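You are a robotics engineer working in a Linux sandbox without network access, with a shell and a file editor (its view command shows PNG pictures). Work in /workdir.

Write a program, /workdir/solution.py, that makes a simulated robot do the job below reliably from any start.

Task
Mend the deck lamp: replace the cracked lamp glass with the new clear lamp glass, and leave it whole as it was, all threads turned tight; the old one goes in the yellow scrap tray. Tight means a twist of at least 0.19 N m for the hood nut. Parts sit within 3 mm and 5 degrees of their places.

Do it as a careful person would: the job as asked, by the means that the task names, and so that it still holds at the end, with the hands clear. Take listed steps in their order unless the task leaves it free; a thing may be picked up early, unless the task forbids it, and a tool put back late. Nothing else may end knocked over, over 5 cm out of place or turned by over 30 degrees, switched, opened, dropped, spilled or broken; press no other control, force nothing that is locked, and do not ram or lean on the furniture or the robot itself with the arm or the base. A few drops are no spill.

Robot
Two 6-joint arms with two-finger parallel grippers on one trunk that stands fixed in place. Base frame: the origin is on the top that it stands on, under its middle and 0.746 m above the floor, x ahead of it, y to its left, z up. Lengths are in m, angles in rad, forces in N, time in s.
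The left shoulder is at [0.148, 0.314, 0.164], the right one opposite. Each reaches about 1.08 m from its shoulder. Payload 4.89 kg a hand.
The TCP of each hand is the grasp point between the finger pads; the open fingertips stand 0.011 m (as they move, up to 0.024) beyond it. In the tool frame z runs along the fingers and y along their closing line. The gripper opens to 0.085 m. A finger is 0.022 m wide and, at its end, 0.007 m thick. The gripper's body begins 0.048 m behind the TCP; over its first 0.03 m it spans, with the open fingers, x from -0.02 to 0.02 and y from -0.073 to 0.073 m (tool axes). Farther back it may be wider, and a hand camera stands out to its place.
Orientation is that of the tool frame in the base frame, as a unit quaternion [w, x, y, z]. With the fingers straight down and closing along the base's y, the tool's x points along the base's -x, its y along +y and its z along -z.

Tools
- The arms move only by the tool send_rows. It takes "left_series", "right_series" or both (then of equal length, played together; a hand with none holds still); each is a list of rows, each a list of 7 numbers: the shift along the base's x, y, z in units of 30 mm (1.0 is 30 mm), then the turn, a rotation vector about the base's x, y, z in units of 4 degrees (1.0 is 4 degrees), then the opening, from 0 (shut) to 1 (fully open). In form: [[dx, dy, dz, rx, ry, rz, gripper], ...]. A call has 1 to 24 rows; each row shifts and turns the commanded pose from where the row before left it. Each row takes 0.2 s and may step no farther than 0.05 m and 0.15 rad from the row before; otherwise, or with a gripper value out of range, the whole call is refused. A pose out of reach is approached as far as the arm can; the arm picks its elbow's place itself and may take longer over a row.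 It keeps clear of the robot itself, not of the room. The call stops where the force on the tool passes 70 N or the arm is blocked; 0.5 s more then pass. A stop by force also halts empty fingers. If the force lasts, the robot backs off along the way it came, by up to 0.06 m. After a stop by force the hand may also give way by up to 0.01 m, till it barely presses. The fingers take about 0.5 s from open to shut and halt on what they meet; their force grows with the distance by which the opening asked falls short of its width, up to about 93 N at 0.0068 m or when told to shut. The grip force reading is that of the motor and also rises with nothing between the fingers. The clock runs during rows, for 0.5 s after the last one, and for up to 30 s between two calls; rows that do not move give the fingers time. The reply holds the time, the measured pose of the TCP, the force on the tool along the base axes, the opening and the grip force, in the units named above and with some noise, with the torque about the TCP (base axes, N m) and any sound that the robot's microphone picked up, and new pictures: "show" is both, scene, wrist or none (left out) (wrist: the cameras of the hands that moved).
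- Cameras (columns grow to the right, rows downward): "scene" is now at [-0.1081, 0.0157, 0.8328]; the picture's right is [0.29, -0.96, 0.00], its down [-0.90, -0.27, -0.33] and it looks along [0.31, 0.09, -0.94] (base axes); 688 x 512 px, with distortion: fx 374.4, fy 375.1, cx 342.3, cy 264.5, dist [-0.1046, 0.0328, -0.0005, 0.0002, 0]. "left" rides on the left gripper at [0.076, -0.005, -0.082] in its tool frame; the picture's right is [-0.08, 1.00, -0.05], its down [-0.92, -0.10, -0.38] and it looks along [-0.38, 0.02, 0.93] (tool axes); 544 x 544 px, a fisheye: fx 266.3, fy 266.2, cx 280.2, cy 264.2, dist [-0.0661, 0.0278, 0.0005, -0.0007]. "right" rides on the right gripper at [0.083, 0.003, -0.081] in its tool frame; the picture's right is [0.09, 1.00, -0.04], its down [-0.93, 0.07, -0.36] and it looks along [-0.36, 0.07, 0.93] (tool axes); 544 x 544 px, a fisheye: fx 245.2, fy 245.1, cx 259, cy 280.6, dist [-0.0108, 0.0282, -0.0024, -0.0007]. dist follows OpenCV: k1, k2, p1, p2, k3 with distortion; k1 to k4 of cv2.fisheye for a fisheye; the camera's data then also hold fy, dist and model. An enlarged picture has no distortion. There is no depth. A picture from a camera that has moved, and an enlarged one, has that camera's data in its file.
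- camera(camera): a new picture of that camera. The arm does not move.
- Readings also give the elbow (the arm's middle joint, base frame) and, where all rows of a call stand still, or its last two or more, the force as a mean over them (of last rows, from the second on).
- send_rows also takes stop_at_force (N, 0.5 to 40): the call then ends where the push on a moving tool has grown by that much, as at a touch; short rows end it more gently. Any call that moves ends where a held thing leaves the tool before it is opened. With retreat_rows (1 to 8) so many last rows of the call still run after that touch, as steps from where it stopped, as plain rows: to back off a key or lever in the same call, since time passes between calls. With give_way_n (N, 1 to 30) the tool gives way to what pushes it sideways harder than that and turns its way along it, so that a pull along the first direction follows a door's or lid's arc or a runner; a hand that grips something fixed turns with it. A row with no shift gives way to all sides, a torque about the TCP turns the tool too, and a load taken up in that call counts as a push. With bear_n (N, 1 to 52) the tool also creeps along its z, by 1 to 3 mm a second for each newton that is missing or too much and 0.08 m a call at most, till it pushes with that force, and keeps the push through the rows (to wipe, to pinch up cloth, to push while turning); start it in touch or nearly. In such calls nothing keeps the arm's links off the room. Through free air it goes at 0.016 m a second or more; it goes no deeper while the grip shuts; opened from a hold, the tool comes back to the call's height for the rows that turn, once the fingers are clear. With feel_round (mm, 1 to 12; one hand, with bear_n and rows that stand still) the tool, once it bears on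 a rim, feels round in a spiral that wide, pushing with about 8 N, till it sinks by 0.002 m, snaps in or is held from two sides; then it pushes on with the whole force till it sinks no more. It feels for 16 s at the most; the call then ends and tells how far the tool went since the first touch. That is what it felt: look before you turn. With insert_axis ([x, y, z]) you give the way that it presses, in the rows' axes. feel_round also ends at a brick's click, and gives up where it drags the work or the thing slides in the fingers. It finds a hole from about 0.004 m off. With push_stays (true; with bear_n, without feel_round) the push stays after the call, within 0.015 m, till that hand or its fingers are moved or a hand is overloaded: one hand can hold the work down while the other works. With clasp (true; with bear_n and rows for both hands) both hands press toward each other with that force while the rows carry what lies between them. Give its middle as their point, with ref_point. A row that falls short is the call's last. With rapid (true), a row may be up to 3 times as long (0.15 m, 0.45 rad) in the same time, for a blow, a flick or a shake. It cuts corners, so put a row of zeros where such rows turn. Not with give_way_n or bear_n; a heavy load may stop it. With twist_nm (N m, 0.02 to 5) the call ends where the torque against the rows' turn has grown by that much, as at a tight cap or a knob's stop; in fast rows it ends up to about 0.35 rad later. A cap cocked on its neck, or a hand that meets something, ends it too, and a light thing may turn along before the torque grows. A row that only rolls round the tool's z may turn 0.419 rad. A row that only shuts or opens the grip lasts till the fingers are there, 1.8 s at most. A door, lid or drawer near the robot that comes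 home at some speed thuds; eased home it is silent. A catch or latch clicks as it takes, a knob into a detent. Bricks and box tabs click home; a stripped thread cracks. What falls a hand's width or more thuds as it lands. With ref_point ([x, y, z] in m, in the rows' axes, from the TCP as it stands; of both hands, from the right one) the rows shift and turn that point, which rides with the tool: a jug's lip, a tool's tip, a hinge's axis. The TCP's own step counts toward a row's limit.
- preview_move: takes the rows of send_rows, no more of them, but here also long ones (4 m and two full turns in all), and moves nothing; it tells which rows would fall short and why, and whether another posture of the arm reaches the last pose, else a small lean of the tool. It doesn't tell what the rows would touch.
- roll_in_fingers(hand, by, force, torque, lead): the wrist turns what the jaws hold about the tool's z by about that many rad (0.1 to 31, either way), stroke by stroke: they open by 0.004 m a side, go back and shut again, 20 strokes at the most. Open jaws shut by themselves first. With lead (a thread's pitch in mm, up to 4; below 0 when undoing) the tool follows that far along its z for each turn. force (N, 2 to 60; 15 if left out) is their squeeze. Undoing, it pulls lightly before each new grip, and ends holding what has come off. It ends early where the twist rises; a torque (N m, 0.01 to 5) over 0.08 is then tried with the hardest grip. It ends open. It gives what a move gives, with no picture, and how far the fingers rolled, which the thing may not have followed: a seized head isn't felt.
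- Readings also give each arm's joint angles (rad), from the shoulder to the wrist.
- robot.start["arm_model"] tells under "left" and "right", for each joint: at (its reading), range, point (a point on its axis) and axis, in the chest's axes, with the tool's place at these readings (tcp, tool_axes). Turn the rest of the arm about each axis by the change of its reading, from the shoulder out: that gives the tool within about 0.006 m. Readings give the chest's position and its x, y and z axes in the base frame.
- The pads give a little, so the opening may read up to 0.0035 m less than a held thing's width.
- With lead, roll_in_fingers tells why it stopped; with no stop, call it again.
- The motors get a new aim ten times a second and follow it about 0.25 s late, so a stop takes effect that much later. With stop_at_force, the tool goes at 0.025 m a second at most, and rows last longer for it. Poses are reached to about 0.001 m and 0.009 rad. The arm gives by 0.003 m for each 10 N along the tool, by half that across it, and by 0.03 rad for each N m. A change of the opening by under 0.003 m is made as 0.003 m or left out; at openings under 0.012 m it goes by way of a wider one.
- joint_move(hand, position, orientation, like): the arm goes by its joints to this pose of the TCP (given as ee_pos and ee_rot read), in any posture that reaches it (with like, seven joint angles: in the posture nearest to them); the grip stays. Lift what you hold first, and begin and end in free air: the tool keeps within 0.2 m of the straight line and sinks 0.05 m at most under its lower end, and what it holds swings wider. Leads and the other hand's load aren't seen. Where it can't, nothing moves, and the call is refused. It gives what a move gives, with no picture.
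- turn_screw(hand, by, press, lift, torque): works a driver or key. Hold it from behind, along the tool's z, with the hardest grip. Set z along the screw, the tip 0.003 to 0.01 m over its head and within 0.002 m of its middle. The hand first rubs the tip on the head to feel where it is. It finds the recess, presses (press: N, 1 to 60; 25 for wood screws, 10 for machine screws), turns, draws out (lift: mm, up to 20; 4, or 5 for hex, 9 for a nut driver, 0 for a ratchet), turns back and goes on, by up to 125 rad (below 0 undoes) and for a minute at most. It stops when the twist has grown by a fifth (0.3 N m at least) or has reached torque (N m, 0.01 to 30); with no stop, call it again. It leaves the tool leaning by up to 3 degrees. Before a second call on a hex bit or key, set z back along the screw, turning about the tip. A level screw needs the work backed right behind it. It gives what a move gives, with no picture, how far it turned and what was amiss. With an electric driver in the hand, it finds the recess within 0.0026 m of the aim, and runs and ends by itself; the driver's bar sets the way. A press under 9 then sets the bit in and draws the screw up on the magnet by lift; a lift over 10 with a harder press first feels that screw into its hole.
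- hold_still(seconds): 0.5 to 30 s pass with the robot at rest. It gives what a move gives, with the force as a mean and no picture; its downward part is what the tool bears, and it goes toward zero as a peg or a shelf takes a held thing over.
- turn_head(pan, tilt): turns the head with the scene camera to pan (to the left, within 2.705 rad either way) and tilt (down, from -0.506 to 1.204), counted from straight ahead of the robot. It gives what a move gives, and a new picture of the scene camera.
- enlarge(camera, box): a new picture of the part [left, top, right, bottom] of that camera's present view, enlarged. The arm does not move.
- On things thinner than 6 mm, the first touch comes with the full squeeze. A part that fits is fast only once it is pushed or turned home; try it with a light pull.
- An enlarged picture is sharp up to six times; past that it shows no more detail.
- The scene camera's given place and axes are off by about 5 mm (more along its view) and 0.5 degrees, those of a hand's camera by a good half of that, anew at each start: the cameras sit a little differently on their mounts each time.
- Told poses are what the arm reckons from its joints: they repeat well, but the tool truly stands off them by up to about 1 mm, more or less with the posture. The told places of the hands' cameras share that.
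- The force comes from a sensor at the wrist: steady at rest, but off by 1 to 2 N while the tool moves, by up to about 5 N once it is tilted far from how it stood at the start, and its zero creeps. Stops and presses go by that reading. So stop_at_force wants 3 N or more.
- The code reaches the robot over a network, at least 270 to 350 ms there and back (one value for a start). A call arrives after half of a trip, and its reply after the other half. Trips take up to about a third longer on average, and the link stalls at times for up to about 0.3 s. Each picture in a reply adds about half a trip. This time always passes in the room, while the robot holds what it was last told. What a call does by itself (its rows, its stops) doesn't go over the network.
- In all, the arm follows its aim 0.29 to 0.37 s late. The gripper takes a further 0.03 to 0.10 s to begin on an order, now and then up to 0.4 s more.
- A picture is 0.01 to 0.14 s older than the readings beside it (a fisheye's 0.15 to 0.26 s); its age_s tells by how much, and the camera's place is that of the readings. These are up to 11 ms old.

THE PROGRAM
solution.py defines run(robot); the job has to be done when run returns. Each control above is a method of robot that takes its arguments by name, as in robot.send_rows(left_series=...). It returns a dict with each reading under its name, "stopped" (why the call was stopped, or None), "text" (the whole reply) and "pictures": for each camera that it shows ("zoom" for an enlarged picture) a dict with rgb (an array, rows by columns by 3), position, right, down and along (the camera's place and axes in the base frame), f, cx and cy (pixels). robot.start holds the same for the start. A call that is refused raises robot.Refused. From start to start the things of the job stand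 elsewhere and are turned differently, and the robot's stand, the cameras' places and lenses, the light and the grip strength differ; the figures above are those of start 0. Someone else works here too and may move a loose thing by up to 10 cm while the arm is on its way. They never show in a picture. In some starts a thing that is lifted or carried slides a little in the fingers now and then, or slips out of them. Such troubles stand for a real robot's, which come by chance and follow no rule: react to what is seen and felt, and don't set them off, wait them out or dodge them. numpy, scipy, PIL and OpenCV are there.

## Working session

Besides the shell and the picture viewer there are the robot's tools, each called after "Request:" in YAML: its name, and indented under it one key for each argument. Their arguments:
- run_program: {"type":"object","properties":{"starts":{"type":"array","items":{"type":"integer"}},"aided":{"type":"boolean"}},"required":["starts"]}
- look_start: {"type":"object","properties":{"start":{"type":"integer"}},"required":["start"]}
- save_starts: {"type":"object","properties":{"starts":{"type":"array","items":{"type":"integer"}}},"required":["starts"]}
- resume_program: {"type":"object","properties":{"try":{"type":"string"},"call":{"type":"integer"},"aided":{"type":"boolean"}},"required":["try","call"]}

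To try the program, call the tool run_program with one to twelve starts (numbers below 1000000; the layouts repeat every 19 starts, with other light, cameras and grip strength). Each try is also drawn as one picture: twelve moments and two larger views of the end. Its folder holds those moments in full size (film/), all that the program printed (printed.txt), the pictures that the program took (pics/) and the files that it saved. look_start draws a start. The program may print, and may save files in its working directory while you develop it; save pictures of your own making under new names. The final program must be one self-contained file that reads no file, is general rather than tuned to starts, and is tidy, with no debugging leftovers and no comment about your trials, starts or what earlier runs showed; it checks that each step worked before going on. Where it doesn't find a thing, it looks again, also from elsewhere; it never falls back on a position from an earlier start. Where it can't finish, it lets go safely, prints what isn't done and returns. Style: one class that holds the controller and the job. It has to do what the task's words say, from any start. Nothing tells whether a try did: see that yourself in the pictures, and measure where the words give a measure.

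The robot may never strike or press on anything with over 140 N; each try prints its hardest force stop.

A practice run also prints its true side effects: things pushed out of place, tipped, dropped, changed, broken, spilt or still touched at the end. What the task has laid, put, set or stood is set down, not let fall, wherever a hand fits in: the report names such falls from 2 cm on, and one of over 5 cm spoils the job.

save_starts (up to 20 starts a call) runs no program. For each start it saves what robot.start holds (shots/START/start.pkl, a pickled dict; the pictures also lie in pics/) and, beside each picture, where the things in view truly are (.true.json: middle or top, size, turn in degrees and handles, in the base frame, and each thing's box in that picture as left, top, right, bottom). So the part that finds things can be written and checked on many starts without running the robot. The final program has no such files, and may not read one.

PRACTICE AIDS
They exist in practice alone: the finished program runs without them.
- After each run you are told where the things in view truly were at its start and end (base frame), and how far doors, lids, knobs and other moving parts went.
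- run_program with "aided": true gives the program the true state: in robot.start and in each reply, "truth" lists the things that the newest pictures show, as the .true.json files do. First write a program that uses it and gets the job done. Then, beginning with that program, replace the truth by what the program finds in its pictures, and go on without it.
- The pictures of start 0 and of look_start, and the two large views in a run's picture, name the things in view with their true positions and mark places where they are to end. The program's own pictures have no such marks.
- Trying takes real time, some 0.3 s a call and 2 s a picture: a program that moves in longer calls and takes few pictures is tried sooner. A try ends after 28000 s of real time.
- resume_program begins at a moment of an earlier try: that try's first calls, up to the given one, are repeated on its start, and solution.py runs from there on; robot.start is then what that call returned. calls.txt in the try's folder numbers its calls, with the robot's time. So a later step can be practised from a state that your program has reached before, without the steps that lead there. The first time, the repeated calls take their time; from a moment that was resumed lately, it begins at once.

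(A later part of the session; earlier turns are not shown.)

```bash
        self.fitted.discard(name)
        self.loose.pop(name, None)
        self.rest("right")
        if self.scan(name, around, .13):
            return
        self.let_lamp_go()
        for dx, dy in ((0, .15), (.15, .3), (.15, 0), (0, -.15), (.2, -.3), (0, 0)):
            if self.scan(name, around + [dx, dy, 0, 0, 0, 0, 0], .15):
                return
        for dx, dy, yaw in ((0, .1, 90), (-.05, 0, 170), (.1, 0, 20), (0, .25, 90)):
            view = np.array([around[0] + dx, around[1] + dy, .25]), down(yaw * DEG)
            if self.room("right", [view])[0] > .015:
                self.travel("right", *view)
                if self.scan(name, [*self.lens("right")["position"], around[3]], .15, "right"):
                    return
        raise RuntimeError(f"the {name} is not to be seen")

    def sight_lamp(self, ends=()):
        """Takes the lamp's place, and that of these bare posts, from the hand's camera; returns whether it is there."""
        pose = self.find(self.lamp_shape(), self.lamp(), [.012, .012, 0, .15], least=.3)
        if pose is None:
            return False
        self.set_lamp(pose)
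        for end in ends:
            tip = self.find(POST, np.array([*self.posts[end], *pose[3:]]), [.004, .004], least=.5)
            if tip is not None:
                self.posts[end] = tip[:3]
        return True

    def sight_lamp_again(self):
        """Finds a lamp that is no longer where it was."""
        self.rest("right")
        self.let_lamp_go()
        self.set_lamp(np.array([*self.spot_lamp()[:6], self.size]))

    def sight_held(self):
        """Sees how the held part sits in the fingers; returns whether it is still there."""
        name, offset, axes = self.held
        p, R = self.pose()
        guess = np.array([*(p + R @ offset), *Rotation.from_matrix(R @ axes).as_euler("ZXY"), self.size])
        for wide in (1, 3.5):
            span = np.array([.003, .003, .004, .03 * (name == "hood"), .03, .06]) * wide
            pose = self.find(self.shape(name), guess, span, count=int(3000 * wide ** 2))
            if pose is not None:
                self.held = name, R.T @ (pose[:3] - p), R.T @ frame(pose)
                return True
        return False

    # ---------------------------------------------------------------- calibration

    def view_nuts(self):
        """Looks at the nuts from several sides: (end, camera's place, camera's axes, nut in the camera's frame at size 1)."""
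        sights, span = [], [.02, .02, .02]
        for along, rise, yaw, ends in ((0, .075, 90, [0]), (0, .035, 48, [0]), (0, .035, 132, [0]), (0, .03, 90, [0]),
                                       (.5, .075, 90, [0, 1]), (.5, .075, 170, [0, 1])):
            view = self.posts[0] + along * (self.posts[1] - self.posts[0]) + rise * UP, down(self.lamp()[3] + yaw * DEG)
            if sights and self.room("right", [view], skip=("posts", *self.fitted))[0] < .015:
                continue
            self.travel("right", *view)
            for end in ends:
                pose = self.find(NUT, self.seat(NUTS[end]), span, least=.5, count=6000)
                if pose is None:
                    continue
                lens = self.lens("right")
                axes = np.array([lens[key] for key in AXES])
                if not sights:
                    error, span = pose[:3] - self.seat(NUTS[end])[:3], [.012, .012, .008]
                    self.posts, self.table = self.posts + error, self.table + error[2]
                sights.append((end, lens["position"], axes, axes @ (pose[:3] - lens["position"]) / self.size))
            if not sights:
                break
        return sights

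    def calibrate(self):
        """Finds the hand camera's true mounting, the lamp's size and the posts' places; returns whether all agrees."""
        sights = self.view_nuts()
        if len(sights) < 5 or len({sight[0] for sight in sights}) < 2:
            return False
        ends, eyes, axes, seen = (np.array(column) for column in zip(*sights))

        def errors(x):
            tops = np.column_stack([x[6:10].reshape(2, 2), [x[10], x[10]]])
            miss = np.einsum("nij,nj->ni", axes, tops[ends] - eyes) - x[:3] - x[11] * seen @ spin(x[3:6])
            miss -= .7 * unit(seen) * dot(miss, unit(seen))[:, None]
            apart = np.linalg.norm(tops[1] - tops[0]) - 2 * POST_Y * x[11] / 1000
            return np.r_[miss.ravel(), apart, x[:3] @ axes[0] @ UP, .02 * x[3:6]] * 1000

        fit = least_squares(errors, np.r_[np.zeros(6), self.posts[:, :2].ravel(), self.posts[0, 2], self.size],
                            loss="soft_l1", f_scale=.2)
        if np.abs(fit.fun).max() > 1.5:
            return False
        self.size, top = fit.x[11], fit.x[10]
        self.table = top - self.measure("nut", "seat")
        self.posts = np.column_stack([fit.x[6:10].reshape(2, 2), np.full(2, self.table + POST_Z * self.size / 1000)])
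        self.open(.014)
        self.travel("right", self.seat(NUTS[0])[:3] + (tips(.014) + .012) * UP, down(self.lamp()[3] + np.pi / 2))
        touched = self.shift("right", -.024 * UP, step=.0012, stop_at_force=3)
        error = (self.pose()[0][2] - tips(.014) - top) * UP
        self.shift("right", .02 * UP)
        if touched:
            self.mount["right"] += fit.x[:6] + np.r_[axes[0] @ error, 0, 0, 0]
            self.posts, self.table = self.posts + error, self.table + error[2]
        return bool(touched)
E
sed -i 's/^CELL = .*/AXES = ("right", "down", "along")\nREST = {"left": np.array([-2.3, .15, .67, 0, np.pi \/ 2, 0]), "right": np.array([0, .2, .62, 0, np.pi \/ 2, 0])}\n&/' src/00_head.py
cat > src/30_hand.py <<'E'

    # ---------------------------------------------------------------- the left hand

    def holds(self):
        """Poses in which the left fingertips bear on the tank and leave room for the right hand, the best first."""
        lamp, s = self.lamp(), self.size
        work = [(tip + rise * UP, down(lamp[3] + yaw * DEG)) for tip in self.posts for yaw in range(42, 139, 24) for rise in (.01, .05)]
        work = self.posture("right", np.array([p for p, _ in work]), np.array([R for _, R in work]))
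        centres, radii, _ = self.balls("right", work, .034, [])
        other = np.column_stack([centres.reshape(-1, 3), np.tile(radii, len(centres))])
        angles = self.random.uniform([120, 30, 0], [200, 72, 360], (700, 3))
        for scatter in (5, 2, 0):
            azimuth, tilt, roll = angles.T[..., None] * DEG
            z = -np.sin(tilt) * level(azimuth[:, 0]) - np.cos(tilt) * UP
            x = unit(UP - z * z[:, 2:])
            R = np.stack([x, np.cross(z, x), z], -1) @ spin(roll * UP)
            p = lamp[:3] + (.047 * s + .012) * UP + .058 * s * level(azimuth[:, 0]) - z * (tips(0) - .009)
            good = (tilt[:, 0] < 1.25) & np.all([self.links("left", self.posture("left", p + dz * UP, R))[2] for dz in (-.012, 0, .012)], 0)
            if not good.any():
                return []
            angles, p, R = angles[good], p[good], R[good]
            gaps, tank = self.gaps("left", self.posture("left", p, R), 0, other=other), 6 + len(self.walls)
            gaps[:, -4:, tank] = 1
            gaps[:, -4:, tank + 1:] += .02
            gaps[:, :, [tank - 2, tank]] += .02
            order = np.argsort(-gaps.min((1, 2)))
            best = angles[order[:10]]
            angles = np.vstack([best, np.repeat(best, 15, 0) + self.random.normal(size=(15 * len(best), 3)) * scatter * [1, 1, 3]])
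        return [(p[i], R[i]) for i in order[:40:10] if gaps[i].min() > .008]

    def hold_lamp(self):
        """Presses the lamp on the table with the left fingertips, unless they are doing so."""
        if self.unloaded is not None and self.press():
            return
        for p, R in self.holds():
            self.let_lamp_go(rest=False)
            self.open(0, "left")
            if not self.travel("left", p + .012 * UP, R, needed=False):
                continue
            self.shift("left", [0, 0, 0], rest=2)
            self.unloaded = self.force("left")
            touched = self.shift("left", -.022 * UP, step=.002, stop_at_force=4)
            if touched and self.press():
                return
        raise RuntimeError("the left hand cannot hold the lamp")

    def press(self):
        """Sets the left hand's push, straight down; returns whether it bears on something."""
        for _ in range(6):
            missing = HOLD_FORCE * UP - (self.force("left") - self.unloaded)
            if np.linalg.norm(missing) < 3.5:
                break
            self.shift("left", -.00028 * missing, rest=3)
        return (self.force("left") - self.unloaded)[2] > .6 * HOLD_FORCE

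    def let_lamp_go(self, rest=True):
        if self.unloaded is not None:
            self.unloaded = None
            self.shift("left", .022 * UP, step=.004)
        if rest:
            self.rest("left")

    # ---------------------------------------------------------------- taking and putting

    def grip_point(self, name, pose):
        return pose[:3] + (self.measure(name, "depth") + tips(self.measure(name, "width"))) * UP

    def hover_point(self, name, pose):
        return pose[:3] + (self.measure(name, "top") + .042) * UP

    def grip_axes(self, name, pose, on_lamp):
        """The turn of the hand that leaves most room for taking or putting a part at this pose."""
        if name == "hood":
            yaws = pose[3] + np.radians([180, 165, 150, 135, 120, 90, 45, 0])
        elif on_lamp:
            yaws = self.lamp()[3] + np.radians([90, 100, 80, 110, 70])
        else:
            yaws = np.radians([90, 105, 75, 120, 60, 135, 45, 150, 30, 165, 15, 180, 0])
        poses = [(point(name, pose), down(yaw)) for yaw in yaws for point in (self.grip_point, self.hover_point)]
        skip = (name, "posts", *self.fitted) if on_lamp else (name,)
        room = self.room("right", poses, width=self.measure(name, "width") + .014, load=[], skip=skip).reshape(-1, 2).min(1)
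        return down(yaws[np.minimum(room, .022).argmax()])

    def surround(self, name):
        """Finds a part from above and lowers the open fingers around it; returns its pose."""
        self.open(self.measure(name, "width") + .014)
        for _ in range(6):
            guess, on_lamp = self.place(name), name in self.fitted
            self.travel("right", self.hover_point(name, guess), self.grip_axes(name, guess, on_lamp))
            pose = self.find(self.shape(name), guess, [.012, .012, .009, .15 * (name == "hood")])
            if pose is None:
                self.sight_lamp_again() if on_lamp else self.search(name, guess)
                continue
            self.note(name, pose)
            R = self.grip_axes(name, pose, on_lamp)
            self.travel("right", self.hover_point(name, pose) - .008 * UP, R)
            if not self.line("right", self.grip_point(name, pose), R, step=.005, stop_at_force=5):
                self.settle(self.grip_point(name, pose), R)
                seen = self.find(self.shape(name), pose, [.003, .003, .002, .03 * (name == "hood")])
                if seen is not None:
                    return seen
            self.line("right", self.hover_point(name, pose))
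        raise RuntimeError(f"the fingers do not get around the {name}")

    def note(self, name, pose):
        """Keeps where a part was seen; a part on the lamp tells where the lamp is."""
        if name not in self.fitted:
            self.loose[name] = pose
        elif name in NUTS:
            self.posts[NUTS.index(name), :2] = pose[:2]

    def close(self, name, squeeze):
        self.squeeze["right"] = squeeze
        return self.row(width=self.measure(name, "width"))

    def lift(self, name, pose):
        """Grips the part between the fingers and lifts it; returns whether it came along."""
        on_lamp = name in self.fitted
        self.send("right", [self.close(name, .005)])
        p, R = self.pose()
        if name != "hood":
            pose = np.array([*pose[:3], np.arctan2(R[1, 0], R[0, 0]), *pose[4:]])
        rise = self.seat(name)[2] + self.measure(name, "free") - pose[2] if on_lamp else .008
        if not self.holding() or self.shift("right", rise * UP, step=.003, stop_at_force=4 if name in NUTS else 14):
            self.line("right", p, step=.003, stop_at_force=10)
            self.open(self.measure(name, "width") + .01)
            return False
        self.fitted.discard(name)
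        self.loose.pop(name, None)
        self.held = name, R.T @ (pose[:3] - p), R.T @ frame(pose)
        self.load["right"] = [(*(self.held[1] + self.held[2] @ [0, y, z]), r) for y, z, r in self.measure(name, "balls")]
        self.shift("right", (.045 if on_lamp and "glass" in name else .012) * UP, step=.012)
        return True

    def tool_pose(self, goal, yaw):
        """The pose of the tool at which the held part stands upright at the goal, with this yaw."""
        _, offset, axes = self.held
        R = spin(yaw * UP) @ axes.T
        return goal[:3] - R @ offset, R

    def carry(self, goal, yaw, rise):
        """Brings the held part above a goal; returns whether it is still in the fingers."""
        p, R = self.tool_pose(goal, yaw)
        return self.holding() and self.travel("right", p + rise * UP, R) and self.sight_held()

    def lower(self, goal, yaw, rise):
        """Lowers the held part till it bears, slowly from this height on; returns how far above the goal it ends."""
        p, R = self.tool_pose(goal, yaw)
        self.line("right", np.array([*p[:2], self.pose()[0][2]]), R)
        if not self.line("right", p + rise * UP, R, step=.005, stop_at_force=4):
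            self.settle(p + rise * UP, R)
            self.shift("right", -(rise + .004) * UP, step=.0015, stop_at_force=4)
        return self.pose()[0][2] - p[2]

    def release(self, leave=True):
        """Opens the fingers; returns where the part is by the hand's reckoning."""
        name, offset, axes = self.held
        p, R = self.pose()
        pose = np.array([*(p + R @ offset), Rotation.from_matrix(R @ axes).as_euler("ZXY")[0], 0, 0, self.size])
        self.held = None
        self.open(self.measure(name, "width") + .01)
        if leave:
            self.line("right", np.array([*p[:2], self.hover_point(name, pose)[2]]), step=.012)
        return pose

    def free_spot(self, name):
        """A pose for a part on the bare table, near the lamp but in nobody's way."""
        space = ndimage.distance_transform_edt(self.bare)[::4, ::4].ravel() * CELL
        points = GRID[::4, ::4].reshape(-1, 3) + self.table * UP
        pillars = np.array([q for key, group in self.things().items() for q in np.array(group) + [0, 0, .03 * ("glass" in key), 0]])
        space = np.min([space, (cdist(points[:, :2], pillars[:, :2]) - pillars[:, 2]).min(1),
                        (points @ self.leaflet[:, :3].T - self.leaflet[:, 3]).max(1)], 0)
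        points = points[(space > (.09 if name == "hood" else .05)) & (points[:, 0] > .1) & (points[:, 1] < self.posts[1, 1])]
        points = points[np.argsort(np.linalg.norm(points - self.posts[0], axis=1))] + self.measure(name, "foot") * UP
        for some in np.array_split(points, len(points) // 40 + 1):
            goal = self.reachable(name, some, [150, 120] if name == "hood" else [90], .025)
            if goal is not None:
                return goal
        raise RuntimeError(f"there is no room to lay down the {name}")

    def tray_spot(self, name):
        """A pose for a part near the middle of the tray."""
        points = GRID[np.linalg.norm(GRID[..., :2] - self.tray.mean((0, 1)), axis=-1) < .08]
        depth = np.array([self.in_tray(point) for point in points])
        cost = .1 * np.linalg.norm(points[:, :2] - self.things()["tray"][0][:2], axis=1) - depth
        points = points[np.argsort(cost)][:np.count_nonzero(depth > .04)] + (self.table + .004 + self.measure(name, "foot")) * UP
        goal = self.reachable(name, points[::3], [90, 120, 60], .018)
        if goal is None:
            raise RuntimeError("the tray is out of reach")
        return goal

    def in_tray(self, point):
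        """How far inside the tray's rim a point is."""
        return cv2.pointPolygonTest(self.tray * 1000, (float(point[0] * 1000), float(point[1] * 1000)), True) / 1000

    def reachable(self, name, points, yaws, margin):
        """The first pose of the held part at these points for which the arm has room, or None."""
        turn = Rotation.from_matrix(down(0) @ self.held[2]).as_euler("ZXY")[0]
        choices = [(point, yaw * DEG) for point in points for yaw in yaws]
        if choices:
            poses = [(self.grip_point(name, point) + dz * UP, down(yaw)) for point, yaw in choices for dz in (-.006, .05)]
            good = self.room("right", poses, width=self.measure(name, "width") + .014, load=[]).reshape(-1, 2).min(1) > margin
            if good.any():
                point, yaw = choices[good.argmax()]
                return np.array([*point, yaw + turn, 0, 0, self.size])
        return None

    def lay_down(self, name):
        """Sets the held part on the table, or the cracked glass in the tray; returns whether it got there."""
        scrap = name == "cracked glass"
        for _ in range(4):
            goal = self.tray_spot(name) if scrap else self.free_spot(name)
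            if not self.carry(goal, goal[3], .055 if scrap else .025):
                return False
            if not scrap or self.over_tray(goal):
                if abs(self.lower(goal, goal[3], .006)) < .0035:
                    self.loose[name] = self.release()
                    return True
                self.shift("right", .05 * UP)
            if not self.rest("right"):
                return False
            self.map_table()
        raise RuntimeError(f"the {name} cannot be set down")

    def over_tray(self, goal):
        """Whether the hand's camera shows the tray around a goal."""
        known = self.tray
        there = self.spot_tray(self.picture("right")) and self.in_tray(goal) > .03
        self.tray = known
        return there

    def put_on(self, name):
        """Puts the held part on the lamp; returns whether it got there."""
        ends = [NUTS.index(name)] if name in NUTS else [0, 1] if name == "hood" else []
        slack = .0095 * self.size if name in NUTS else .0015
        for attempt in range(7):
            R = self.grip_axes(name, self.seat(name), True)
            turn = 0 if name == "hood" else Rotation.from_matrix(R @ self.held[2]).as_euler("ZXY")[0] - self.lamp()[3]
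            rise = .042 if name in NUTS else .06
            if not self.carry(self.seat(name), self.lamp()[3] + turn, rise):
                return False
            if not self.sight_lamp(ends):
                self.sight_lamp_again()
                continue
            goal = self.seat(name)
            goal[:3] += .0008 * (attempt > 1) * level(attempt * 2.5)
            left = self.lower(goal, goal[3] + turn, self.measure(name, "free"))
            if left < slack and self.holding():
                self.release(leave=name not in NUTS)
                self.fitted.add(name)
                return True
            self.shift("right", (rise - left) * UP, step=.006)
        raise RuntimeError(f"the {name} does not go on the lamp")

    def bring(self, name, put, prepare=None):
        """Takes a part and puts it somewhere; looks for it again if it is lost on the way."""
        for _ in range(5):
            if not self.lift(name, prepare(name) if prepare and name in self.fitted else self.surround(name)):
                continue
            if put(name):
                return
            self.search(name, self.release())
        raise RuntimeError(f"the {name} could not be moved")

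    # ---------------------------------------------------------------- the nuts

    def swing(self, name):
        """The yaws between which the hand can turn on a nut, the lower one first."""
        yaws = self.lamp()[3] + np.radians(np.arange(42, 139, 6))
        poses = [(self.grip_point(name, self.seat(name)), down(yaw)) for yaw in yaws]
        runs = ndimage.label(self.room("right", poses, width=.036, load=[], skip=("posts", *self.fitted)) > .014)[0]
        if not runs.any():
            return yaws[[8, 8]]
        return yaws[runs == np.bincount(runs)[1:].argmax() + 1][[0, -1]]

    def sight_nut(self, name, pose):
        """The pose of a nut on its post, between the open fingers."""
        seen = self.find(NUT, pose, [.004, .004, .003])
        if seen is None:
            self.shift("right", .03 * UP, step=.005, stop_at_force=6)
            seen = self.surround(name)
        self.note(name, seen)
        return seen

    def wind_back(self, name, pose, yaw):
        """Rows that open the fingers and take them to this yaw, centred on the nut."""
        here, axes = self.pose()
        turn = Rotation.from_matrix(down(yaw) @ axes.T).as_rotvec()
        roll = axes[:, 2] * (turn @ axes[:, 2])
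        count = int(np.linalg.norm(roll) / .41) + 1
        self.squeeze["right"] = 0.0
        rows = [self.row(width=self.measure(name, "width") + .008)] + [self.row(turn=roll / count)] * count
        rest = Rotation.from_matrix(down(yaw) @ (spin(roll) @ axes).T).as_rotvec()
        return rows + [self.row(shift=self.grip_point(name, pose) - here, turn=rest)]

    def stroke(self, name, pose, yaws, squeeze=.003, speed=.41, push=0.0, twist=None):
        """Turns a nut from one yaw to the other; returns whether the twist ended the stroke."""
        angle = yaws[1] - yaws[0]
        count = int(abs(angle) / speed) + 1
        rows = self.wind_back(name, pose, yaws[0]) + [self.close(name, squeeze)]
        if twist is None:
            return self.send("right", rows + [self.row(turn=angle / count * UP)] * count)
        self.send("right", rows)
        lead = PITCH * angle / (2 * np.pi) - push
        return self.send("right", [self.row(shift=lead / count * UP, turn=angle / count * UP)] * count, twist_nm=twist)

    def unscrew(self, name):
        """Turns a nut till it rises no more; returns its pose, with the fingers around it."""
        pose = self.surround(name)
        self.hold_lamp()
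        yaws, squeeze = self.swing(name), .008
        expected = 3 * PITCH * (yaws[1] - yaws[0]) / (2 * np.pi)
        for _ in range(25):
            before = pose[2]
            for _ in range(3):
                self.stroke(name, pose, yaws, squeeze)
                pose, squeeze = pose + [0, 0, expected / 3, 0, 0, 0, 0], .003
            self.open(self.measure(name, "width") + .008)
            pose = self.sight_nut(name, pose)
            if pose[2] - before < .45 * expected:
                if pose[2] - self.seat(name)[2] > .003:
                    self.send("right", self.wind_back(name, pose, yaws.mean()))
                    return pose
                squeeze = .012
        raise RuntimeError(f"the {name} does not come off")

    def screw_down(self, name):
        """Runs a nut down its thread till it meets the hood."""
        pose = self.seat(name)
        pose[2] += self.pose()[0][2] - self.grip_point(name, pose)[2]
        pose, yaws = self.sight_nut(name, pose), self.swing(name)[::-1]
        lead, first = PITCH * (yaws[0] - yaws[1]) / (2 * np.pi), pose[2]
        for _ in range(30):
            left = pose[2] - self.seat(name)[2]
            quick = min(int((left - .0004) / lead), 4)
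            if first - pose[2] < .0004:
                self.stroke(name, pose, yaws, speed=.14, push=.0005, twist=.2)
            elif quick < 1:
                if self.stroke(name, pose, yaws, speed=.075, twist=.15):
                    return pose
            else:
                for _ in range(quick):
                    self.stroke(name, pose, yaws)
                    pose = pose - [0, 0, lead, 0, 0, 0, 0]
            self.open(self.measure(name, "width") + .008)
            pose = self.sight_nut(name, pose)
        raise RuntimeError(f"the {name} does not run down its thread")

    def twist(self):
        return np.mean([self.call("hold_still", seconds=.5)["right_wrist_torque"][2] for _ in range(3)])

    def tighten(self, name, pose):
        """Turns a seated nut in small steps till the wrist reads the twist that is wanted."""
        self.open(self.measure(name, "width") + .008)
        self.hold_lamp()
        for squeeze in (.003, .0045, .006, .008):
            pose = self.sight_nut(name, pose)
            self.send("right", self.wind_back(name, pose, self.swing(name)[1]))
            zero, best = self.twist(), 0.0
            self.send("right", [self.close(name, squeeze)])
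            for _ in range(8):
                self.shift("right", [0, 0, 0], -3 * DEG * UP)
                best = max(best, self.twist() - zero)
                if best > TIGHT:
                    break
            self.open(self.measure(name, "width") + .008)
            if best > TIGHT:
                self.line("right", self.hover_point(name, pose), step=.012)
                return
        raise RuntimeError(f"the {name} does not get tight")
E
cat > src/40_job.py <<'E'

    # ---------------------------------------------------------------- the job

    def raise_arms(self):
        for hand in SIDE:
            chain = np.array([self.stance(hand)] * 3)
            chain[1, 2] = max(chain[1, 2], .48)
            chain[2, 1:3] = REST["left"][1:3]
            if self.send(hand, self.rows_along(hand, [*chain, REST[hand]] if hand == "right" else chain)):
                raise RuntimeError(f"the {hand} arm is blocked")

    def survey_lamp(self):
        self.open(.05)
        for _ in range(3):
            rough = self.spot_lamp()
            self.size = rough[6]
            self.set_lamp(rough)
            scene = self.picture("scene")
            self.spot_leaflet(scene)
            self.spot_tray(scene)
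            done = self.calibrate()
            self.open(.05)
            self.rest("right")
            if done:
                seen = self.find(WHOLE_LAMP, self.lamp(), [.025, .025], "scene", .3)
                if seen is not None:
                    self.mount["scene"][:3] += np.array([scene[key] for key in AXES]) @ (self.lamp() - seen)[:3]
                return
        raise RuntimeError("the nuts are not to be seen clearly")

    def make_way(self):
        """Moves the lamp aside a little where the left shoulder would meet it in swinging round."""
        sweep = np.linspace(self.stance("left"), REST["left"], 60)
        posts, choices = self.posts, []
        for far, angle in [(0, 0)] + [(far, angle) for far in (.01, .018, .026, .034) for angle in np.radians(range(-90, 31, 15))]:
            self.posts = posts + far * level(angle)
            room = self.gaps("left", sweep)[:, :, 6 + len(self.walls):].min()
            others = np.array([q for key, group in self.things().items() if key in ("mast", "tray") for q in group])
            beside = (np.linalg.norm(others[:, :2] - self.lamp()[:2], axis=1) - others[:, 2]).min() - .081 * self.size
            worth = min(room, .016) + min(beside, .006) * (far > 0) + .004 * np.ptp(self.swing(NUTS[0])) - .15 * far
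            choices.append((worth, far, angle))
            if not far and room > .013:
                break
        self.posts = posts
        _, far, angle = max(choices)
        if far:
            pose = self.surround("hood")
            self.send("right", [self.close("hood", .007)])
            self.shift("right", .006 * UP, step=.002)
            self.shift("right", far * level(angle), step=.005, stop_at_force=8)
            self.shift("right", -.01 * UP, step=.0015, stop_at_force=8)
            moved_by = (self.pose()[0] - pose[:3]) * [1, 1, 0]
            self.open(self.measure("hood", "width") + .014)
            self.line("right", self.hover_point("hood", pose) + moved_by, step=.012)
            self.posts = posts + moved_by
            if not self.sight_lamp():
                raise RuntimeError("the lamp is not where it was set down")
        self.rest("left")

    def map_table(self):
        for pan in (None, 0.0, -.5, .5):
            if pan is not None:
                self.lenses["scene"] = self.call("turn_head", pan=pan, tilt=1.2)["pictures"]["scene"]
            scene = self.picture("scene")
            self.bare = ndimage.binary_closing(coloured(scene, self.table, 110, 45, .1))
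            if self.spot_tray(scene):
                return scene
        raise RuntimeError("the tray is not to be seen")

    def survey_table(self):
        self.rest("right")
        self.spot_leaflet(self.map_table())
        self.search("clear glass", self.lamp() + [0, .15, 0, 0, 0, 0, 0])

    def remove(self, name):
        self.bring(name, self.lay_down, self.unscrew if name in NUTS else None)

    def check_scrap(self):
        for _ in range(3):
            self.rest("right")
            self.let_lamp_go()
            self.map_table()
            self.search("cracked glass", self.loose["cracked glass"])
            if self.in_tray(self.loose["cracked glass"]) > .025:
                return
            self.remove("cracked glass")
        raise RuntimeError("the cracked glass does not stay in the tray")

    def fit(self, name):
        """Puts the glass or the hood on the lamp and sees that it sits right."""
        for _ in range(3):
            self.bring(name, self.put_on)
            pose = self.find(self.shape(name), self.seat(name), [.006, .006, .008, .05 * (name == "hood"), .06, .06], count=10000)
            if pose is None:
                self.search(name, self.seat(name))
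            elif (np.abs(pose - self.seat(name)) < [.0025, .0025, .002, .06, .04, .04, 1]).all():
                return
        raise RuntimeError(f"the {name} does not sit right")

    def fasten(self, name):
        self.bring(name, self.put_on)
        self.tighten(name, self.screw_down(name))

    def withdraw(self):
        self.rest("right")
        self.let_lamp_go()

    def steps(self):
        return [("raise the arms", self.raise_arms),
                ("find the lamp", self.survey_lamp),
                ("swing the left arm aside", self.make_way),
                ("find the tray and the clear glass", self.survey_table),
                ("hold the lamp", self.hold_lamp),
                *((f"take off the {name}", partial(self.remove, name)) for name in (*NUTS, "hood", "cracked glass")),
                ("see the cracked glass in the tray", self.check_scrap),
                *((f"put on the {name}", partial(self.fit, name)) for name in ("clear glass", "hood")),
                ("hold the lamp again", self.hold_lamp),
                *((f"screw on the {name}", partial(self.fasten, name)) for name in NUTS),
                ("take the hands away", self.withdraw)]

    def let_go(self):
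        """Sets down what the right hand holds and lifts both hands clear."""
        def empty_hand():
            if self.held and not self.lay_down(self.held[0]):
                self.release()

        def lift_hand():
            if self.held:
                self.shift("right", (self.table - self.pose()[0][2]) * UP, step=.004, stop_at_force=4)
            self.open(self.width["right"] + .008)
            self.shift("right", .06 * UP, step=.005, stop_at_force=8)

        for action in (empty_hand, lift_hand, partial(self.let_lamp_go, rest=False)):
            with suppress(RuntimeError, self.robot.Refused):
                action()

    def run(self):
        steps = self.steps()
        for i, (_, step) in enumerate(steps):
            try:
                step()
            except (RuntimeError, self.robot.Refused) as trouble:
                self.let_go()
                print(f"Stopped: {trouble}. Not done: {'; '.join(title for title, _ in steps[i:])}.")
                return
        print("The lamp is mended and the cracked glass is in the tray.")


def run(robot):
    LampJob(robot).run()
E
python3 - <<'E'
s=open('src/00_head.py').read()
s=s.replace('import cv2\n','from contextlib import suppress\nfrom functools import partial\n\nimport cv2\n').replace("UP = np.array","TIGHT = .34          # N m on a nut, well above the 0.19 that is asked for\nHOLD_FORCE = 22.0    # N with which the left hand presses the lamp on the table\nUP = np.array")
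open('src/00_head.py','w').write(s)
s=open('src/10_arm.py').read()
s=s.replace('''def travel(self, hand, p, R):
        """Goes to a pose by a clear route; returns False where a held thing left the fingers."""''','''def travel(self, hand, p, R, needed=True):
        """Goes to a pose by a clear route; returns whether it got there with what it held."""''')
s=s.replace('''                raise RuntimeError(f"no clear way for the {hand} arm")\n''','''                break\n''')
s=s.replace('''        raise RuntimeError(f"the {hand} arm did not get where it was sent")\n''','''        if needed:
            raise RuntimeError(f"there is no clear way for the {hand} arm")
        return False

    def rest(self, hand):
        """Takes an arm up and out of the scene camera's way; returns whether it still holds what it held."""
        return np.abs(self.stance(hand) - REST[hand]).max() < .03 or self.travel(hand, *self.links(hand, REST[hand])[:2])
''')
open('src/10_arm.py','w').write(s)
E
cat > devlayer.py <<'E'


# ======================= development layer
import builtins, pickle, base64, zlib, traceback, sys, os
np.set_printoptions(precision=4, suppress=True, linewidth=200)
_LOG=open('log.txt','w')
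def log(*a): builtins.print(*a,file=_LOG,flush=True)
def mm(v,d=1): return '['+' '.join(f'{x*1000:.{d}f}' for x in np.ravel(v))+']'
def ps(q): return mm(q[:3])+' a['+' '.join(f'{x/DEG:.1f}' for x in q[3:6])+f'] s{q[6]:.3f}'
_match=match; LAST={}
def match(picture,shape,guess,span,random,count=3000):
    q,f=_match(picture,shape,guess,span,random,count); LAST.update(pic=picture,q=q,f=f); return q,f
_ls=least_squares
def least_squares(*a,**k):
    r=_ls(*a,**k); log('  CAL',mm(r.x[:3]),np.degrees(r.x[3:6]).round(2),'s',r.x[11].round(4),'res',r.fun.round(2)); return r
SHAPES={id(v):k for k,v in list(globals().items()) if k.isupper() and isinstance(v,list)}
TRUE={'NUT':('hood nut',0),'GLASS':('glass',0),'HOOD':('lamp hood',.0506),'WHOLE_LAMP':('deck lamp',.157),'HOODED_LAMP':('deck lamp',.157),'OPEN_LAMP':('deck lamp',.157)}
class Dev(LampJob):
    n=0; truth=[]
    def call(self,name,**k):
        r=super().call(name,**k); self.n+=1
        if 'truth' in r and name in('camera','enlarge'): self.truth=r['truth']
        if name in('send_rows','hold_still'):
            h='left' if 'left_series' in k else 'right'; p,R=self.pose(h); f=sys._getframe(); st=[]
            while f and f.f_code.co_name!='run': st.append(f.f_code.co_name); f=f.f_back
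            st=[x for x in st if x not in('call','send','bring','remove','fit','fasten')][::-1]
            lean=np.degrees(R[:2,2]).round(1)
            log(f"{self.n} [{r['time']:.0f}] {'.'.join(st[-4:])} {h[0]} p{mm(p)} y{np.degrees(np.arctan2(-R[1,0],-R[0,0])):.1f} {lean if h=='right' else ''} F{self.force(h).round(1)} T{r[h+'_wrist_torque'][2]} w{r[h+'_gripper_width']*1000:.1f} g{r[h+'_grasp_force']:.0f} {(r['stopped'] or '')[:70]}")
            for t in r['text'].split('\n'):
                if not t.startswith(('time','left_','right_','chest','head pan','left joints allow','right joints allow','stopped')): log('   >>',t[:200])
        return r
    def find(self,shape,guess,span,camera='right',*a,**k):
        r=super().find(shape,guess,span,camera,*a,**k); q,f,p=LAST['q'],LAST['f'],LAST['pic']; nm=SHAPES.get(id(shape),'?'); e=''
        if nm in TRUE:
            c=[t for t in self.truth if TRUE[nm][0] in t['name'] and 'centre' in t]
            if c:
                t=min(c,key=lambda t:np.linalg.norm(t['centre'][:2]-q[:2])); e=f"err{mm(q[:3]-[*t['centre'][:2],t['foot_top_z'][1]-TRUE[nm][1]*self.size])} y{t['yaw']:.0f} t{t['tilt']}"
        log(f"{self.n}   FIND {nm} {camera[0]} {'ok' if r is not None else 'NONE'} {f:.2f} {ps(q)} d{mm((q-guess)[:3])} {e}")
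        im=p['rgb'][...,::-1].copy()
        for u,v in project(p,outline(shape,q[None],p['position'])[0][0]): cv2.circle(im,(int(u*16),int(v*16)),24,(255,255,0),-1,cv2.LINE_AA,4)
        cv2.putText(im,f'{self.n} {nm} {f:.2f}',(5,22),0,.8,(255,0,255),2); cv2.imwrite(f'f{self.n:04d}.jpg',im,[1,80])
        return r
    def route(self,hand,goal,margin=.018):
        r=super().route(hand,goal,margin)
        if r is None:
            D=self.gaps(hand,np.array([self.stance(hand),goal])); log('  NOROUTE',hand,margin,goal,[(d.min().round(4),tuple(map(int,np.unravel_index(d.argmin(),d.shape)))) for d in D],{k:len(v) for k,v in self.things().items()})
        return r
    def spot_leaflet(self,p):
        super().spot_leaflet(p); log('  LEAF',ps(LAST['q']),LAST['f'])
    def spot_tray(self,p):
        r=super().spot_tray(p); log('  TRAY',r,r and cv2.minAreaRect(self.tray*1000)); return r
    def dump(self,tag):
        d={k:v for k,v in self.__dict__.items() if k not in('robot','now','truth')}
        d['lenses']={c:{k:(np.zeros(v.shape,np.uint8) if k=='rgb' else v) for k,v in l.items() if k!='edges'} for c,l in self.lenses.items()}
        open(f'state_{self.n:04d}_{tag}.b64','w').write(base64.b64encode(zlib.compress(pickle.dumps(d))).decode())
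    def screw_down(self,name): self.dump('screw'); return super().screw_down(name)
    def tighten(self,*a): self.dump('tighten'); return super().tighten(*a)
    def put_on(self,name): self.dump('puton'); return super().put_on(name)
    def let_go(self): log(traceback.format_exc()); self.dump('fail'); super().let_go()
    def steps(self):
        def wrap(i,t,s):
            def run(): log(f'=== {i} {t}'); self.dump(f's{i}'); s()
            return t,run
        S=[wrap(i,*s) for i,s in enumerate(super().steps())]
        return ([wrap(-1,'extra',lambda:extra(self))] if 'extra' in globals() else [])+S[FIRST:LASTSTEP]
def run(robot):
    if STATE: robot.start.setdefault('pictures',{})
    j=Dev(robot)
    if STATE: j.__dict__.update(pickle.loads(zlib.decompress(base64.b64decode(STATE))))
    j.run()
E
cat > mk.py <<'E'
import sys,glob,argparse,py_compile
a=argparse.ArgumentParser(); a.add_argument('--final',action='store_true'); a.add_argument('--state'); a.add_argument('--first',type=int,default=0); a.add_argument('--last',type=int,default=99); a.add_argument('--extra'); a=a.parse_args()
s=''.join(open(f).read() for f in sorted(glob.glob('/workdir/dev/src/*.py')))
if not a.final:
    s+=open('/workdir/dev/devlayer.py').read()+f"FIRST,LASTSTEP={a.first},{a.last}\nSTATE={open(glob.glob(a.state)[0]).read() if a.state else ''!r}\n"
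    if a.extra: s+=open(a.extra).read()
open('/workdir/solution.py','w').write(s); compile(s,'solution.py','exec'); print(s.count('\n'),'lines')
E
python3 mk.py --last 5; python3 -m pyflakes ../solution.py 2>&1 | head; python3 - <<'E'
import pickle
s=pickle.load(open('/workdir/shots/0/start.pkl','rb')); print({k:(type(v),v if k!='rgb' else v.shape) for k,v in s['pictures']['scene'].items()})
E
```

```text
1291 lines
python3.13: No module named pyflakes
{'position': (<class 'numpy.ndarray'>, array([-0.1081,  0.0157,  0.8328])), 'right': (<class 'numpy.ndarray'>, array([ 0.2895, -0.9572,  0.    ])), 'down': (<class 'numpy.ndarray'>, array([-0.9043, -0.2735, -0.3277])), 'along': (<class 'numpy.ndarray'>, array([ 0.3136,  0.0949, -0.9448])), 'f': (<class 'float'>, 374.4), 'cx': (<class 'float'>, 342.3), 'cy': (<class 'float'>, 264.5), 'fy': (<class 'float'>, 375.1), 'dist': (<class 'numpy.ndarray'>, array([-0.1046,  0.0328, -0.0005,  0.0002,  0.    ])), 'model': (<class 'str'>, 'radial'), 'age_s': (<class 'float'>, 0.031), 'rgb': (<class 'numpy.ndarray'>, (512, 688, 3))}
```

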